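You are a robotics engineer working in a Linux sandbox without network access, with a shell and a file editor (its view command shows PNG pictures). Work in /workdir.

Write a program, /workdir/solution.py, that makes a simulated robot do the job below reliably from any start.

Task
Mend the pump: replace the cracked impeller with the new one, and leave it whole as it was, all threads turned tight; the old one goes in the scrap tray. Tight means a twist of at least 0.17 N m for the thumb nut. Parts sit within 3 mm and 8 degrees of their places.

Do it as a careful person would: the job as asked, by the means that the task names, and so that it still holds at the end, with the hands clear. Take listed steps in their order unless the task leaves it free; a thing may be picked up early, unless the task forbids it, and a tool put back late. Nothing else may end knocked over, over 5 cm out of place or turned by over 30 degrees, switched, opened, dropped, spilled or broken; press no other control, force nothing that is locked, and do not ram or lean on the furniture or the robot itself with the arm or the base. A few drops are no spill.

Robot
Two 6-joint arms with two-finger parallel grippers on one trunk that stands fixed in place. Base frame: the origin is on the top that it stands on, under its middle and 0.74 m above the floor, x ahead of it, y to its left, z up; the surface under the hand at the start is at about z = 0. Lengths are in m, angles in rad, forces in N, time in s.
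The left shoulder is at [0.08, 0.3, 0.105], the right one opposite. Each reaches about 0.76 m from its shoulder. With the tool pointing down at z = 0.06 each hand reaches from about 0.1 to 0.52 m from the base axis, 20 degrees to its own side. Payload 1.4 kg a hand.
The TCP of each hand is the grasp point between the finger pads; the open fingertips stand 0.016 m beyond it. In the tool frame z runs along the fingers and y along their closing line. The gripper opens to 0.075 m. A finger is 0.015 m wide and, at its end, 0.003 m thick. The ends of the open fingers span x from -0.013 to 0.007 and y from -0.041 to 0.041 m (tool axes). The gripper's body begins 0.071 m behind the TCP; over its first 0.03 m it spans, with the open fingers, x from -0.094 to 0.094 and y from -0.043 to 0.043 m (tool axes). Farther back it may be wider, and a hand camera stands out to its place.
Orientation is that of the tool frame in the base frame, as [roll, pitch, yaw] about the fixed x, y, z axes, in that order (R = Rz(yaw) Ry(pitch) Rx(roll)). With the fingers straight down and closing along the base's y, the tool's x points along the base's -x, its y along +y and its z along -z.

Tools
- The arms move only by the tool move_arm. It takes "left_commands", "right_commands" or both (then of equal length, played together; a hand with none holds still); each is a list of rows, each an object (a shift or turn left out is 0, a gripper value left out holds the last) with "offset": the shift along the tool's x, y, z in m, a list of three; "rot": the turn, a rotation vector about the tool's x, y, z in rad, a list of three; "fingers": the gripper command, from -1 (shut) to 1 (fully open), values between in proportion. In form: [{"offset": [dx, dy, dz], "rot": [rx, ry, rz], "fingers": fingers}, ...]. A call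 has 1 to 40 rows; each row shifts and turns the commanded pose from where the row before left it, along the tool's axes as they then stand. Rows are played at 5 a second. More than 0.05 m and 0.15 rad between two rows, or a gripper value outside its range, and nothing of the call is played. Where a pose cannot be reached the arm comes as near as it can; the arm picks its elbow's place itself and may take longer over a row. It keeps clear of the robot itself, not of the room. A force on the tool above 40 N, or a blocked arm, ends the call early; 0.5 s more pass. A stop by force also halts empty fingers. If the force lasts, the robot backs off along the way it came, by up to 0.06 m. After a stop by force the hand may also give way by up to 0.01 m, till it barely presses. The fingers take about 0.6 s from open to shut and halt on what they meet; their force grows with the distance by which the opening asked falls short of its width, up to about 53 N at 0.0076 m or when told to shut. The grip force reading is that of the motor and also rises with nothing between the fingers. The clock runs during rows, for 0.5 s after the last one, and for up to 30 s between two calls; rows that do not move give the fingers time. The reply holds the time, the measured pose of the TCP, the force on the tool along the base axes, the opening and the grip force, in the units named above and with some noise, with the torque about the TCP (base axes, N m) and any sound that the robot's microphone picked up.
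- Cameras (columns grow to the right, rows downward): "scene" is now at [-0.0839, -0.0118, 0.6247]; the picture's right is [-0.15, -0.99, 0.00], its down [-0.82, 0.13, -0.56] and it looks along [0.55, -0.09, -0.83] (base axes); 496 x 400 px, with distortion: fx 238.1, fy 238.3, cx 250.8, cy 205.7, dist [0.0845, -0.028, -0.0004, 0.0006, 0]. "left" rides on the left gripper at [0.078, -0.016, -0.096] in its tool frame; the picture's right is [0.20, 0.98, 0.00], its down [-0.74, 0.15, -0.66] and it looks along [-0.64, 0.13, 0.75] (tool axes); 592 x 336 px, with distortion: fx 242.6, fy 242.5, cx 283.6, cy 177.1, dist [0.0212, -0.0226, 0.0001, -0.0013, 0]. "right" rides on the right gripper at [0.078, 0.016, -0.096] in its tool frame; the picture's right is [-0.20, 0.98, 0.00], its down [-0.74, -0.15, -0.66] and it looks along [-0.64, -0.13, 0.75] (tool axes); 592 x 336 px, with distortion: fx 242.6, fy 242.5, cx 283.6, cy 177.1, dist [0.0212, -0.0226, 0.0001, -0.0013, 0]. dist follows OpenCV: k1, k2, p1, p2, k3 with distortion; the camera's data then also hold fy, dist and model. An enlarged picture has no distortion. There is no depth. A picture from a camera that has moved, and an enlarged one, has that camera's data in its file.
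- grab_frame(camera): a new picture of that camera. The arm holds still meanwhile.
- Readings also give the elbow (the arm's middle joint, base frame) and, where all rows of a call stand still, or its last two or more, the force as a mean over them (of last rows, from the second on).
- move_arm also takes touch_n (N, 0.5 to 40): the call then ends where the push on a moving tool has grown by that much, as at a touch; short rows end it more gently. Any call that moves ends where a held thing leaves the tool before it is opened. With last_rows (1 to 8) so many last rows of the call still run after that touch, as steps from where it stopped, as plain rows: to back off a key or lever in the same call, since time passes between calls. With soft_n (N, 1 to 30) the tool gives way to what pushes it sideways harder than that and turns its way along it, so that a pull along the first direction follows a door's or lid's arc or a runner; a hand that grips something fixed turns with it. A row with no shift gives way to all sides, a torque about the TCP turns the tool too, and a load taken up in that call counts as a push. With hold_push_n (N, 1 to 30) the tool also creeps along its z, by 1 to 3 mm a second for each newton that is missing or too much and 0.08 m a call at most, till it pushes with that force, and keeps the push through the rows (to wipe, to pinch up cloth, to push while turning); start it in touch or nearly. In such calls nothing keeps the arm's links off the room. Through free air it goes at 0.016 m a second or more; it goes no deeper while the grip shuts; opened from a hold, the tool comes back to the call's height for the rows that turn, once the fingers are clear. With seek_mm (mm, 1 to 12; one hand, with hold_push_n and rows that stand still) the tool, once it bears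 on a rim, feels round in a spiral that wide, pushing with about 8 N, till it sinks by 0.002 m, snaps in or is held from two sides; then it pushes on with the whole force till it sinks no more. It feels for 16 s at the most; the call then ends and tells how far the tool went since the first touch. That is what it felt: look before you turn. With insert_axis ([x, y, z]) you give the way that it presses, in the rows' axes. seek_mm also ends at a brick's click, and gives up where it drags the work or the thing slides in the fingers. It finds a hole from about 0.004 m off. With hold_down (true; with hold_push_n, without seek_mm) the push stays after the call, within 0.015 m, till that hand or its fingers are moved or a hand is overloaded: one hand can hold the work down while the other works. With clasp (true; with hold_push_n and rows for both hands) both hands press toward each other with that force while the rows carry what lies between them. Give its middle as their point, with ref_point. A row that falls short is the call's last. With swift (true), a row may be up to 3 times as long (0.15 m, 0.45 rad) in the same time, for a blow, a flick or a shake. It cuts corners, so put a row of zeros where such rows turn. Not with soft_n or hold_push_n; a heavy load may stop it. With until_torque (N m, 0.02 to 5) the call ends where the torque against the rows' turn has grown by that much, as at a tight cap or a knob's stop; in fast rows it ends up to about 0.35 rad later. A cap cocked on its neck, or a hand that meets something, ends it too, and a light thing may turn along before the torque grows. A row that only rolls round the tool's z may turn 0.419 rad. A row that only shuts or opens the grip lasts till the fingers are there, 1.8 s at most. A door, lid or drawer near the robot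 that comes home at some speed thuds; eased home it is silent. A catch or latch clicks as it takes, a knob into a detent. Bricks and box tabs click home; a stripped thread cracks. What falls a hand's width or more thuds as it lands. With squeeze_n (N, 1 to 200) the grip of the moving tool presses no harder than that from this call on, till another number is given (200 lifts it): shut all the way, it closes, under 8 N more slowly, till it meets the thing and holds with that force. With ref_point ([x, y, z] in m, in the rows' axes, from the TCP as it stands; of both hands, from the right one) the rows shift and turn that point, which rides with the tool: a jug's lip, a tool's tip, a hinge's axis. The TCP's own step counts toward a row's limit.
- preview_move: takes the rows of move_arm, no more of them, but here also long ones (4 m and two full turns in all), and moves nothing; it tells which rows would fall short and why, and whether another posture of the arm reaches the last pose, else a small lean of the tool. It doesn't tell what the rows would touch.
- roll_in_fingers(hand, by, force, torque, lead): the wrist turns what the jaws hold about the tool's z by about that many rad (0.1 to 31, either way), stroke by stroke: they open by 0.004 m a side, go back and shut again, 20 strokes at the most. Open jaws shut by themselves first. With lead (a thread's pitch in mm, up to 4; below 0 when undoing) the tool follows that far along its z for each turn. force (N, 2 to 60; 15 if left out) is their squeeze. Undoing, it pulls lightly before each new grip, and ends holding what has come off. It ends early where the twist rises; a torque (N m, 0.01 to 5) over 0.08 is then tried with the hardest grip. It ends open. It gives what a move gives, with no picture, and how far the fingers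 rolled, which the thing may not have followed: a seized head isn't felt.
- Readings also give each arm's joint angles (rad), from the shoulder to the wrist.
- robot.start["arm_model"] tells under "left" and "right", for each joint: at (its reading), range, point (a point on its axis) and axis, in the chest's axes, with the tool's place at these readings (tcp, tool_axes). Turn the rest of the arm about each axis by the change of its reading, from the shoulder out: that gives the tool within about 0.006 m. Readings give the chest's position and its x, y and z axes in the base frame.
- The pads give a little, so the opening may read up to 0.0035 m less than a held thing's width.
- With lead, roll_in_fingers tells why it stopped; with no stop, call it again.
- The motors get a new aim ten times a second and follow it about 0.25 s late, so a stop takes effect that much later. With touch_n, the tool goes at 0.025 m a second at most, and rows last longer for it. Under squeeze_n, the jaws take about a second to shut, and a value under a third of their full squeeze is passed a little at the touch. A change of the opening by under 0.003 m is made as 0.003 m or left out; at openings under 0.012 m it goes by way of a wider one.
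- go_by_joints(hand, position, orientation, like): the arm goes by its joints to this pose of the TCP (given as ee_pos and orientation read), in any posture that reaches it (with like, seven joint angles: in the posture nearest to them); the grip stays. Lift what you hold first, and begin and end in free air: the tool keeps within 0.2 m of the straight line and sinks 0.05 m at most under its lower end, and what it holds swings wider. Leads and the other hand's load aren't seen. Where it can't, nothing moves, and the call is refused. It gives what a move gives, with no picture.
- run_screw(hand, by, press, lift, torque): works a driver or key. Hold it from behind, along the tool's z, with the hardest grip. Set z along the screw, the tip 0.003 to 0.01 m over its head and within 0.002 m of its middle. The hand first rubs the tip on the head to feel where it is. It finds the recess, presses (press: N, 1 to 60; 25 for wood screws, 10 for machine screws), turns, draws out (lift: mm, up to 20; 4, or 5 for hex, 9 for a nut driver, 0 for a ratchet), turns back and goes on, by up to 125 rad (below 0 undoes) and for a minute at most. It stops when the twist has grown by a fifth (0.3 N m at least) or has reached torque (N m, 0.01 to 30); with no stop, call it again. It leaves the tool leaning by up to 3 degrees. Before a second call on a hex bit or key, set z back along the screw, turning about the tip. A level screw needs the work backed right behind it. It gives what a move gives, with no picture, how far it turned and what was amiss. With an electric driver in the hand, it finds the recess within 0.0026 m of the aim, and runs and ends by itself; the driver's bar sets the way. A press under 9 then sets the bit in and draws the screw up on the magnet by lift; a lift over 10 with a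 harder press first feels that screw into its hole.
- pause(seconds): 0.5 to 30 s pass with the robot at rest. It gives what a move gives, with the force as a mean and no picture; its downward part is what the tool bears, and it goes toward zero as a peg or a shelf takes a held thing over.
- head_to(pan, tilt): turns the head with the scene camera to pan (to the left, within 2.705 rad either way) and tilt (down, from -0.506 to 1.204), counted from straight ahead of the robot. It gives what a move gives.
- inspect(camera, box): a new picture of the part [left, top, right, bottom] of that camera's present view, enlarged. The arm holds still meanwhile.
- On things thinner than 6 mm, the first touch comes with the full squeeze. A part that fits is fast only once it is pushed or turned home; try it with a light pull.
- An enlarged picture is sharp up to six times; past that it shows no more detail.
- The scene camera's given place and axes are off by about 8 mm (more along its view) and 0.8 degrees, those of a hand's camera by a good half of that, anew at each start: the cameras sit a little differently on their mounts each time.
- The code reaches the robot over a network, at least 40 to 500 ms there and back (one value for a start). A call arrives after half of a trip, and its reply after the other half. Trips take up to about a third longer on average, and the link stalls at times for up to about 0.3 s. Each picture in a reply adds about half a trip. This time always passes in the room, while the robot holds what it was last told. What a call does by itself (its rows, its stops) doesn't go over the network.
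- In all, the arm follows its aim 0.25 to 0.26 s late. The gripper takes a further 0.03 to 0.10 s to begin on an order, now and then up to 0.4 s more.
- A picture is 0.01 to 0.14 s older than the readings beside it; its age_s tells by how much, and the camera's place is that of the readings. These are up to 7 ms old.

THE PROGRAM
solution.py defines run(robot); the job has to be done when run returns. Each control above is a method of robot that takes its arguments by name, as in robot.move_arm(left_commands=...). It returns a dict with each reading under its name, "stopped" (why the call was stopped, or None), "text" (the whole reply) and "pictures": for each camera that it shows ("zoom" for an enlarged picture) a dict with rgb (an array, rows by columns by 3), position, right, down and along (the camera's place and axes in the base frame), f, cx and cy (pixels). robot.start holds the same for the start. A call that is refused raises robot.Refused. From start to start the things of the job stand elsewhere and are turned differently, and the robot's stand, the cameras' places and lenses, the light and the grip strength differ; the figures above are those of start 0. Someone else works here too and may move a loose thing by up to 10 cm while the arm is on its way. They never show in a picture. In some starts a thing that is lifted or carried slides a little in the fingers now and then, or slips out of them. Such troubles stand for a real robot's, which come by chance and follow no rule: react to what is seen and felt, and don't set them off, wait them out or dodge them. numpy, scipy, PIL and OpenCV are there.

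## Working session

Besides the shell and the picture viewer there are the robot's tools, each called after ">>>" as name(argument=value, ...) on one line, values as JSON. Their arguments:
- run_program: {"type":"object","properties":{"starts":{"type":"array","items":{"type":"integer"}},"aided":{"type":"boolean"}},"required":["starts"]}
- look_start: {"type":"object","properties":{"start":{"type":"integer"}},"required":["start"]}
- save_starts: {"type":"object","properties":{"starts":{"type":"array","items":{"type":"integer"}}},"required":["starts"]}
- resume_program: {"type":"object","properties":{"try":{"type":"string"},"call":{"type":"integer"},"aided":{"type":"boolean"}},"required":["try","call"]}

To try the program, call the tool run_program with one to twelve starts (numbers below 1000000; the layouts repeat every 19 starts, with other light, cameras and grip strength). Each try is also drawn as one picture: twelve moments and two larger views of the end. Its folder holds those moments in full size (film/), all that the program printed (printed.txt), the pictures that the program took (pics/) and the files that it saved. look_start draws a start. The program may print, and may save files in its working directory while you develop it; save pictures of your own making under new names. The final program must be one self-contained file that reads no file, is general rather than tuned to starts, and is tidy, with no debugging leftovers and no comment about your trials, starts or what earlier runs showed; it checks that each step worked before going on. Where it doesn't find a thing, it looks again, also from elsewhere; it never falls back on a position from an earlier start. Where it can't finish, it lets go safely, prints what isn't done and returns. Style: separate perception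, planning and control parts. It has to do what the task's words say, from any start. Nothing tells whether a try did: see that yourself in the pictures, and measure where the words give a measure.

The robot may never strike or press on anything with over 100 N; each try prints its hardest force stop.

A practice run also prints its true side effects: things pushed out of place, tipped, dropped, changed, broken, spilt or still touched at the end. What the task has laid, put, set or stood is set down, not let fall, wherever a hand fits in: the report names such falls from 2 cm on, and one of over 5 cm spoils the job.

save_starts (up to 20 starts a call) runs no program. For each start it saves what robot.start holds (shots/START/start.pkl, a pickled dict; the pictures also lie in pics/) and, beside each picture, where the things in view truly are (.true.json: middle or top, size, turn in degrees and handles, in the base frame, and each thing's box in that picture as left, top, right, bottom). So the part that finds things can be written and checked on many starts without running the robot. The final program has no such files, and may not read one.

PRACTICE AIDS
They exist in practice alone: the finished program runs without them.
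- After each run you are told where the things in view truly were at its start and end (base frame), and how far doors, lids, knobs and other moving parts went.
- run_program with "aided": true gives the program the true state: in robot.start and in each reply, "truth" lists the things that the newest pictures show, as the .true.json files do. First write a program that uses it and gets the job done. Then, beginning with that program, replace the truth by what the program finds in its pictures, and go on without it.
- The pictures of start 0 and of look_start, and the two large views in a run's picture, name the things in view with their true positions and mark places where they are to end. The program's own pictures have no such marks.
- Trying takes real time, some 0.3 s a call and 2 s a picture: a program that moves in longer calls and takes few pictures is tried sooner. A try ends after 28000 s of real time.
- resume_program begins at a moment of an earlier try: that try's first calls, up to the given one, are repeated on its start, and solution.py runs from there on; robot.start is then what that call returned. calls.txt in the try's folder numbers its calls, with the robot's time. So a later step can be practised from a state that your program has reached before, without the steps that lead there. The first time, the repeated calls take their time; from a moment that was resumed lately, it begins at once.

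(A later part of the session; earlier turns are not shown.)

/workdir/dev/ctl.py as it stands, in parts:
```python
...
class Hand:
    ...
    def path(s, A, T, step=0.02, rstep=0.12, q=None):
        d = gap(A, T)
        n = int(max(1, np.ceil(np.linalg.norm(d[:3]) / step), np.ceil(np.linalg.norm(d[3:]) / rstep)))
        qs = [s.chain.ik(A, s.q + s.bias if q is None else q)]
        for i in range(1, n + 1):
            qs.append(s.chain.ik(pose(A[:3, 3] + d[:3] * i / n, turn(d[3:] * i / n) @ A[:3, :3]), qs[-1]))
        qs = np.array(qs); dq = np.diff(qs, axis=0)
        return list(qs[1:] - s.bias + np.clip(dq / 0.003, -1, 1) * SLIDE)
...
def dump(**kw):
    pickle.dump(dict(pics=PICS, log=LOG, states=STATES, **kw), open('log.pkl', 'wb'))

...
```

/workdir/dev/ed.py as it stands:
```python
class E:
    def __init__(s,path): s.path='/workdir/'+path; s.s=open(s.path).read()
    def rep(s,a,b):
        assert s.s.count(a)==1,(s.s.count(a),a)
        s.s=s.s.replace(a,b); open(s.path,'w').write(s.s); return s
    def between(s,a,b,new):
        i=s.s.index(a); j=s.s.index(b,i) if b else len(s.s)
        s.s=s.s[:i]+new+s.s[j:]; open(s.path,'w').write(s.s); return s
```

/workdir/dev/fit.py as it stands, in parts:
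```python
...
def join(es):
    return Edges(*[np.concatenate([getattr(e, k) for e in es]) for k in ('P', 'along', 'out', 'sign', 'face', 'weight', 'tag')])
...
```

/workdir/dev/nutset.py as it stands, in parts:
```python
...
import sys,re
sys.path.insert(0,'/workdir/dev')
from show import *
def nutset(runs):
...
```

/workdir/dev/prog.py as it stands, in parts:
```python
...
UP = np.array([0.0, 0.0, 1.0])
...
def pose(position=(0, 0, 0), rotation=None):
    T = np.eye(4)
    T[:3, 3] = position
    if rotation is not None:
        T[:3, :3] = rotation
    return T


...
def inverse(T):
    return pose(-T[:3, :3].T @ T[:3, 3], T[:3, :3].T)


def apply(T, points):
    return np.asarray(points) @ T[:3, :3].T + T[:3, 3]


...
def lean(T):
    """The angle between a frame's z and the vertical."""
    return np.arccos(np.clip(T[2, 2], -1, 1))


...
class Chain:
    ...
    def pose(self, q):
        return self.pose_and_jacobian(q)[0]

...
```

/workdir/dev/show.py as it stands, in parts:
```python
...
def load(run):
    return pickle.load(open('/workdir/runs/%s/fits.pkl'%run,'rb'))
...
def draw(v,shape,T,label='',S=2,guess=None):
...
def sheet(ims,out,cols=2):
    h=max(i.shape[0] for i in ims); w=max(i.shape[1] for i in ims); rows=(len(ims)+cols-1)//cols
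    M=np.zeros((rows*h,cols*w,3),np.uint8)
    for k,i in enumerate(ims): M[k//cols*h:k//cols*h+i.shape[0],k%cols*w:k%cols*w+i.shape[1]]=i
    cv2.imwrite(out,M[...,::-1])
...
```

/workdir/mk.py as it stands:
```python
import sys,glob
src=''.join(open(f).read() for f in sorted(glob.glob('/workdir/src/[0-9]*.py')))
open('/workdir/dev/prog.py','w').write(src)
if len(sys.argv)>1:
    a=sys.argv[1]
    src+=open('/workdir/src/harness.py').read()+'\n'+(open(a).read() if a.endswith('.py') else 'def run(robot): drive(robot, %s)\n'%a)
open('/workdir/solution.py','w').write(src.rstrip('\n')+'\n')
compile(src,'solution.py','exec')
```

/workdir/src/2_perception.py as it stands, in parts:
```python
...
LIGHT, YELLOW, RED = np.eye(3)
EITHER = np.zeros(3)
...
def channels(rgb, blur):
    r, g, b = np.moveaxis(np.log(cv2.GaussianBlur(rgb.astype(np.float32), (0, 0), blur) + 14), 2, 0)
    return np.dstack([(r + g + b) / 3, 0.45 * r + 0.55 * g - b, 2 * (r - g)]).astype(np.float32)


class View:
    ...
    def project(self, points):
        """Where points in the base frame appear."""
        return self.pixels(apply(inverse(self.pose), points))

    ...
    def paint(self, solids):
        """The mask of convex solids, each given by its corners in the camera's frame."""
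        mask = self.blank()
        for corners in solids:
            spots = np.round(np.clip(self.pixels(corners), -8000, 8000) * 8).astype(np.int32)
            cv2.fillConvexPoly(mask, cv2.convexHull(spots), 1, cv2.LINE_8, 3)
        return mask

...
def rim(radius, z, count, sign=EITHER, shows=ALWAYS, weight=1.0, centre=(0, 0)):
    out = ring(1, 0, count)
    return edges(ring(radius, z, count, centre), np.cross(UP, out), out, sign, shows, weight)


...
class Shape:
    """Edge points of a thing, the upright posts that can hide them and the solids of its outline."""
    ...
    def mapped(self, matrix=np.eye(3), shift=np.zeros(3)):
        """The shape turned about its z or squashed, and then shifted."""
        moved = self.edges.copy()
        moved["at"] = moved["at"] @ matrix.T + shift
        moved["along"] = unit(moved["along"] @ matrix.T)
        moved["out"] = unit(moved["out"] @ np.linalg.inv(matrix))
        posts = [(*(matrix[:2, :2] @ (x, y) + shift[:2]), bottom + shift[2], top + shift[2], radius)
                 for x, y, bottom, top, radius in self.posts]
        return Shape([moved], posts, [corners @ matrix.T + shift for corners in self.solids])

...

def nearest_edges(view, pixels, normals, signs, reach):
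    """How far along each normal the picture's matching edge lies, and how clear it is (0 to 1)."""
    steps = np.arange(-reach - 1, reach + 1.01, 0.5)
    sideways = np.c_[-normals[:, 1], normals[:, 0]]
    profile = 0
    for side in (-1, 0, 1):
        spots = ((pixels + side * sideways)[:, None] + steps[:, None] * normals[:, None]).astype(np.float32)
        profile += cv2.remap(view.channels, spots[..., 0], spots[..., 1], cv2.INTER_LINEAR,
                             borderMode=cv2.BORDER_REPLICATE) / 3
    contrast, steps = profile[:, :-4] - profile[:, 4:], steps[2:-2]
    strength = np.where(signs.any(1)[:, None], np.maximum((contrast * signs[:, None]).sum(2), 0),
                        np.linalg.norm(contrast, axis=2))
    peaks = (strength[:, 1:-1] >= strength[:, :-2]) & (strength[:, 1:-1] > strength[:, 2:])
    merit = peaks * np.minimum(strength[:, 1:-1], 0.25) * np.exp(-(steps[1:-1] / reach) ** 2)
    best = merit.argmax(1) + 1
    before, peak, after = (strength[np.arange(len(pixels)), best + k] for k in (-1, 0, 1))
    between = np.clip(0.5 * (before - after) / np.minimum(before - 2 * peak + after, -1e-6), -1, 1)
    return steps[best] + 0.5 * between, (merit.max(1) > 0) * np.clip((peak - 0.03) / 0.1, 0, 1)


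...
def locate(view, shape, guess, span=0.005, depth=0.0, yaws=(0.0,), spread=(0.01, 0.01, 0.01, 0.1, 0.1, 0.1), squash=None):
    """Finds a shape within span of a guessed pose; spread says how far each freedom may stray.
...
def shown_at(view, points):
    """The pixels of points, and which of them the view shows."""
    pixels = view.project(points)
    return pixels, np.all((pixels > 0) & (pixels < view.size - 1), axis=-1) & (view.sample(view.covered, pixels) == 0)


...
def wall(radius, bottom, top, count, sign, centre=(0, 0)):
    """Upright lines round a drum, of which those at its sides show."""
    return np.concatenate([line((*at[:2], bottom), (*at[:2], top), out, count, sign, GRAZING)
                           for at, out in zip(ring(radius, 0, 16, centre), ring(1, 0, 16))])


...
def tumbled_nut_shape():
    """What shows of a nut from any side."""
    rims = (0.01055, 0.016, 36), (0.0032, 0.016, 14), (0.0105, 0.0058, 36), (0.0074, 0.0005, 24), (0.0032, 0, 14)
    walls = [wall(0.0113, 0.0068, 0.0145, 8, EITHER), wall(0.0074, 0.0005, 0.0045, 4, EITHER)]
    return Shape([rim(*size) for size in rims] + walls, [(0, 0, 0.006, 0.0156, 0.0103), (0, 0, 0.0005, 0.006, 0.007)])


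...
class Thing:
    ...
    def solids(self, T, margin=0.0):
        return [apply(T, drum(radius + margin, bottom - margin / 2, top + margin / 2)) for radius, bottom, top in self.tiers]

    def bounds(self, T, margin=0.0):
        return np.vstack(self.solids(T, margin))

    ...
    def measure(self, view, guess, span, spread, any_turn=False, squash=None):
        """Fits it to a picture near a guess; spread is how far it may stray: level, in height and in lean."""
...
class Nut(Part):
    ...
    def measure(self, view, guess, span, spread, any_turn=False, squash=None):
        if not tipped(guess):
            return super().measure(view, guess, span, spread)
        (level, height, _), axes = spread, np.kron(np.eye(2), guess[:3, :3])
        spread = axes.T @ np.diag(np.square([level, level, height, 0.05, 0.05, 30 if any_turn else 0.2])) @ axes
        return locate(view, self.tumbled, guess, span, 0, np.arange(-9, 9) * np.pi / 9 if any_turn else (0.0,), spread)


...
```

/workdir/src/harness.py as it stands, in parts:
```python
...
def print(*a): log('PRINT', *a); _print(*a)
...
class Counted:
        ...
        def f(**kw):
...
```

View /tmp/a.png

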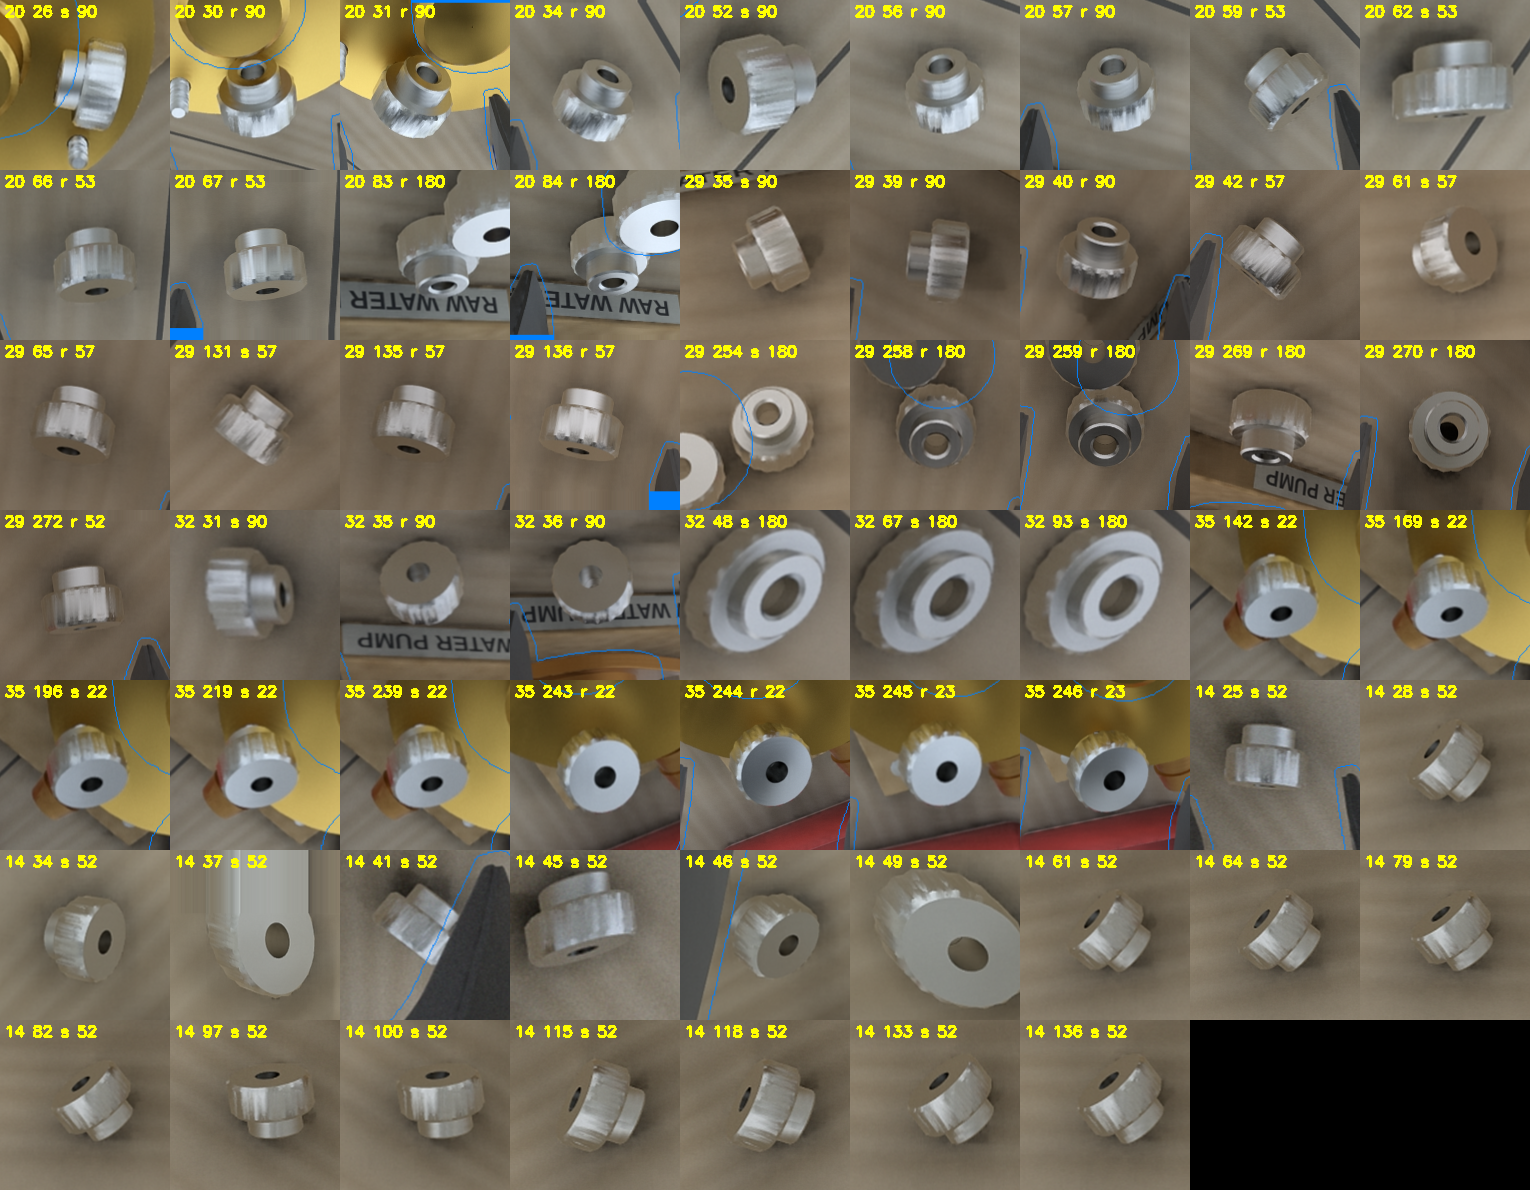

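```bash
cd /workdir && cat > /tmp/e7.py <<'E'
import sys; sys.path.insert(0,'/workdir/dev')
from ed import E
p=E('src/2_perception.py')
p.rep('''        return Shape([moved], posts, [corners''','''        return type(self)([moved], posts, [corners''')
p.rep('''def nearest_edges(''','''class AllRound(Shape):
    """A shape that is seen from any side; where its edges crowd together, as on a rim seen edge-on, they count as one."""

    def seen(self, view, T):
        shown, pixels, normals = super().seen(view, T)
        spacing = np.linalg.norm(pixels[:, None] - pixels, axis=2) * T[2, 3] / view.f
        shown["weight"] *= 1.5 / (np.exp(-(spacing / 0.0015) ** 2) * (normals @ normals.T) ** 2).sum(1)
        return shown, pixels, normals


def nearest_edges(''')
p.rep('''    return Shape([rim(*size) for size in rims]''','''    return AllRound([rim(*size) for size in rims]''')
E
python /tmp/e7.py; python mk.py; cat > /tmp/t.py <<'E'
import sys,pickle
sys.path.insert(0,'/workdir/dev')
from nutset import *
S=nutset(['030_start20','030_start29','030_start32'])
want={('20',56),('20',57),('20',34),('29',40),('29',254),('29',269),('29',270),('32',48),('32',31),('20',52),('29',35),('29',61),('20',62),('32',35)}
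S=[s for s in S if (s['run'][-2:],s['k']) in want]
def mk(rh=.0105,zl=.0058,rn=.0070,zn=.0002,rw=.0113,rb=.0042,rn2=.0074):
    lists=[rim(0.01055,0.016,36),rim(0.0032,0.016,14),rim(rh,zl,36),rim(rn,zn,24),rim(rb,0,16),wall(rw,.0068,.0145,8,EITHER),wall(rn2,.001,.005,4,EITHER)]
    return AllRound(lists,[(0,0,0.0062,0.0156,0.0102),(0,0,0.0005,0.0062,0.0066)])
nut=Nut('n'); nut.tumbled=mk(); G=[]
for s in S:
    st=nut.stances[1 if s['tilt']<70 else 2 if s['tilt']<130 else 3]
    g=pose(s['true']-apply(st,.008*UP))@st
    G.append(nut.measure(s['view'],g,.008,(.03,.005,.06),True).pose)
p=dict(rh=.0105,zl=.0058,rn=.0070,zn=.0002,rw=.0113,rb=.0042,rn2=.0074)
def sc(p):
    sh=mk(**p); return np.mean([locate(s['view'],sh,T,0.001,spread=(.01,.01,.01,.05,.05,.05)).support for s,T in zip(S,G)])
for it in range(2):
  for k in p:
    r=[(sc({**p,k:p[k]+d}),p[k]+d) for d in np.arange(-3,4)*.0002]; p[k]=max(r)[1]
    if it: print(k,*['%.3f'%a for a,_ in r],round(p[k],4))
ims=[]; sh=mk(**p)
for s,T in zip(S,G):
    v=s['view']; f=locate(v,sh,T,0.001,spread=(.01,.01,.01,.05,.05,.05)); c=apply(f.pose,.008*UP); px=v.project(c); r=v.f*.018/np.linalg.norm(v.pose[:3,3]-c); W=220; k=W/2/r
    im=cv2.getRectSubPix(draw(v,sh,f.pose,S=k),(W,W),tuple(map(float,px*k))); cv2.putText(im,'%d %.2f l%d'%(s['k'],f.support,np.degrees(lean(f.pose))),(4,16),0,.5,(255,255,0),2); ims.append(im)
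sheet(ims,'/tmp/a.png',7)
E
python /tmp/t.py
```

```text
rh 0.639 0.660 0.698 0.692 0.647 0.605 0.581 0.0105
zl 0.637 0.658 0.680 0.698 0.696 0.666 0.622 0.006
rn 0.639 0.656 0.703 0.698 0.671 0.677 0.662 0.0068
zn 0.659 0.698 0.704 0.703 0.665 0.650 0.644 0.0
rw 0.676 0.678 0.694 0.704 0.697 0.686 0.674 0.0113
rb 0.670 0.662 0.684 0.704 0.682 0.650 0.641 0.004
rn2 0.699 0.692 0.697 0.704 0.691 0.680 0.679 0.0074
```

View /tmp/a.png

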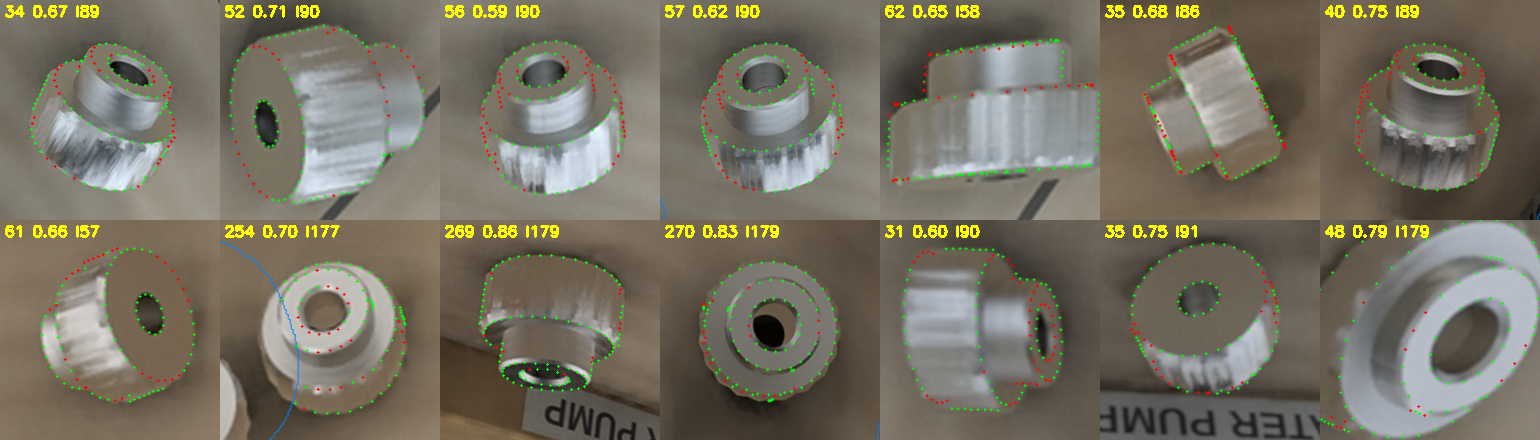

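```bash
cd /workdir && cat > /tmp/e8.py <<'E'
import sys; sys.path.insert(0,'/workdir/dev')
from ed import E
p=E('src/2_perception.py')
p.between('    rims = (0.01055','def stem_shape','''    rims = (0.01055, 0.016, 36), (0.0032, 0.016, 14), (0.0105, 0.006, 36), (0.0068, 0, 24), (0.004, 0, 16)
    walls = [wall(0.0113, 0.0068, 0.0145, 8, EITHER), wall(0.0074, 0.001, 0.005, 4, EITHER)]
    return AllRound([rim(*size) for size in rims] + walls, [(0, 0, 0.0063, 0.0156, 0.0102), (0, 0, 0.0004, 0.0063, 0.0065)])


''')
E
python /tmp/e8.py; python mk.py; cat > dev/nuteval.py <<'E'
import sys,pickle,time
sys.path.insert(0,'/workdir/dev')
from nutset import *
from multiprocessing import Pool
cv2.setNumThreads(1)
def work(run):
    out=[]; nut=Nut('n')
    for s in nutset([run]):
        if s['maybe'] and not s['label']: continue
        t=time.time(); spread=(0.03,0.0005,0.004) if s['head'] else (0.03,0.01,0.06)
        fits=[nut.measure(s['view'],s['guess']@st,0.02,spread,True) for st in nut.stances]
        v=s['view']; ex=[]
        for f in fits:
            c=apply(f.pose,.008*UP); m=v.paint([apply(inverse(v.pose),x) for x in nut.solids(f.pose)]); o=v.paint([apply(inverse(v.pose),x) for x in nut.solids(f.pose,.012)])
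            ins=v.channels[(m>0)&(v.covered==0)]; outs=v.channels[(o>0)&(m==0)&(v.covered==0)]
            pale=np.percentile(ins@(LIGHT-YELLOW-0*RED),80)-np.median(outs@(LIGHT-YELLOW)) if len(ins)>20 and len(outs)>20 else 0
            ex.append((f.support,f.count,np.degrees(lean(f.pose)),np.linalg.norm(c-s['true']),pale,shown_at(v,nut.bounds(f.pose))[1].mean()))
        out.append(dict(run=run,k=s['k'],label=s['label'],tilt=s['tilt'],head=s['head'],fits=np.array(ex),t=time.time()-t))
    return out
if __name__=='__main__':
    R=sum(Pool(2).map(work,sys.argv[1:],1),[]); pickle.dump(R,open('/tmp/nuteval.pkl','wb')); print(len(R),np.mean([r['t'] for r in R]))
E
time python dev/nuteval.py 030_start{20,23,26,29,32,35} 029_start14; cat > dev/nutrep.py <<'E'
import pickle,numpy as np
R=pickle.load(open('/tmp/nuteval.pkl','rb'))
def best(r):
    F=r['fits']; k=np.argmax(F[:,0]*(F[:,1]>30)*(F[:,5]>.5)); return k,F[k]*((F[k,1]>30)*(F[k,5]>.5))
pos=[(r,*best(r)) for r in R if r['label']]; neg=[(r,*best(r)) for r in R if not r['label']]
print('positives: sup/pale (wrong stance marked)')
print(' '.join('%s%.2f/%.2f'%('' if abs(f[2]-r['tilt'])<20 and f[3]<.01 else '[%s:%d %d->%d]'%(r['run'][-2:],r['k'],r['tilt'],f[2]),f[0],f[4]) for r,k,f in sorted(pos,key=lambda x:x[2][0])))
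print('negatives',len(neg))
print(' '.join('[%s:%d s%d]%.2f/%.2f'%(r['run'][-2:],r['k'],k,f[0],f[4]) for r,k,f in sorted(neg,key=lambda x:-x[2][0])[:22]))
E
python dev/nutrep.py
```

```text
353 1.1389539707821421
positives: sup/pale (wrong stance marked)
[29:42 57->3]0.31/0.68 [35:196 22->93]0.43/0.83 [35:169 22->92]0.43/0.83 0.44/0.72 [35:142 22->93]0.44/0.86 [35:219 22->93]0.46/0.84 0.48/1.42 0.50/0.36 0.50/1.45 0.51/0.82 [14:41 52->52]0.56/0.46 0.57/0.17 0.58/0.68 0.58/0.69 0.58/0.57 0.59/0.67 0.60/0.43 0.61/0.56 0.62/0.66 0.62/0.77 0.62/0.63 0.63/0.39 0.64/0.47 0.64/0.40 0.65/0.48 0.65/0.47 0.66/0.43 0.66/0.50 0.66/0.47 0.67/0.45 0.67/0.47 0.67/0.50 0.67/0.42 0.67/0.44 0.68/0.47 0.68/0.43 0.68/0.45 0.69/0.34 0.69/0.64 0.70/0.32 0.70/0.95 0.71/0.35 0.72/0.26 0.72/0.02 0.72/0.46 0.73/0.23 0.73/0.49 0.74/0.48 0.74/0.68 0.74/1.39 0.75/0.34 0.76/0.48 0.79/0.59 0.79/0.61 0.79/0.59 0.81/0.43 0.82/0.58 0.83/0.38 0.84/-0.04 0.84/0.36 0.85/0.16 0.86/0.60 0.87/0.11 0.87/0.01 0.87/0.20 0.87/0.40 0.88/0.54 0.89/0.15 0.92/0.28 0.93/0.25 0.94/0.66 0.94/0.69 0.95/0.06 0.95/0.56 0.95/0.57 0.96/1.22 0.97/0.66 0.98/0.66 0.98/1.20 0.98/0.38 0.99/1.02 1.00/0.30 1.00/0.78
negatives 270
[29:99 s0]1.00/-0.01 [14:43 s2]0.65/-0.09 [26:47 s1]0.52/-0.22 [14:27 s2]0.50/-0.04 [26:94 s1]0.49/-0.21 [14:55 s2]0.48/-0.48 [35:61 s1]0.48/-0.08 [26:58 s1]0.47/-0.19 [32:75 s1]0.47/-0.36 [29:200 s1]0.47/0.50 [20:113 s2]0.46/0.46 [14:50 s1]0.46/-0.01 [14:140 s1]0.45/0.05 [32:131 s1]0.44/-0.18 [35:235 s1]0.44/-0.01 [26:67 s1]0.44/-0.28 [14:58 s2]0.44/-0.52 [26:149 s0]0.44/-0.10 [14:67 s2]0.44/0.02 [26:71 s1]0.44/-0.23 [32:101 s1]0.43/-0.21 [29:187 s1]0.43/0.05
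real	4m15.754s
user	6m38.718s
sys	0m4.842s
```

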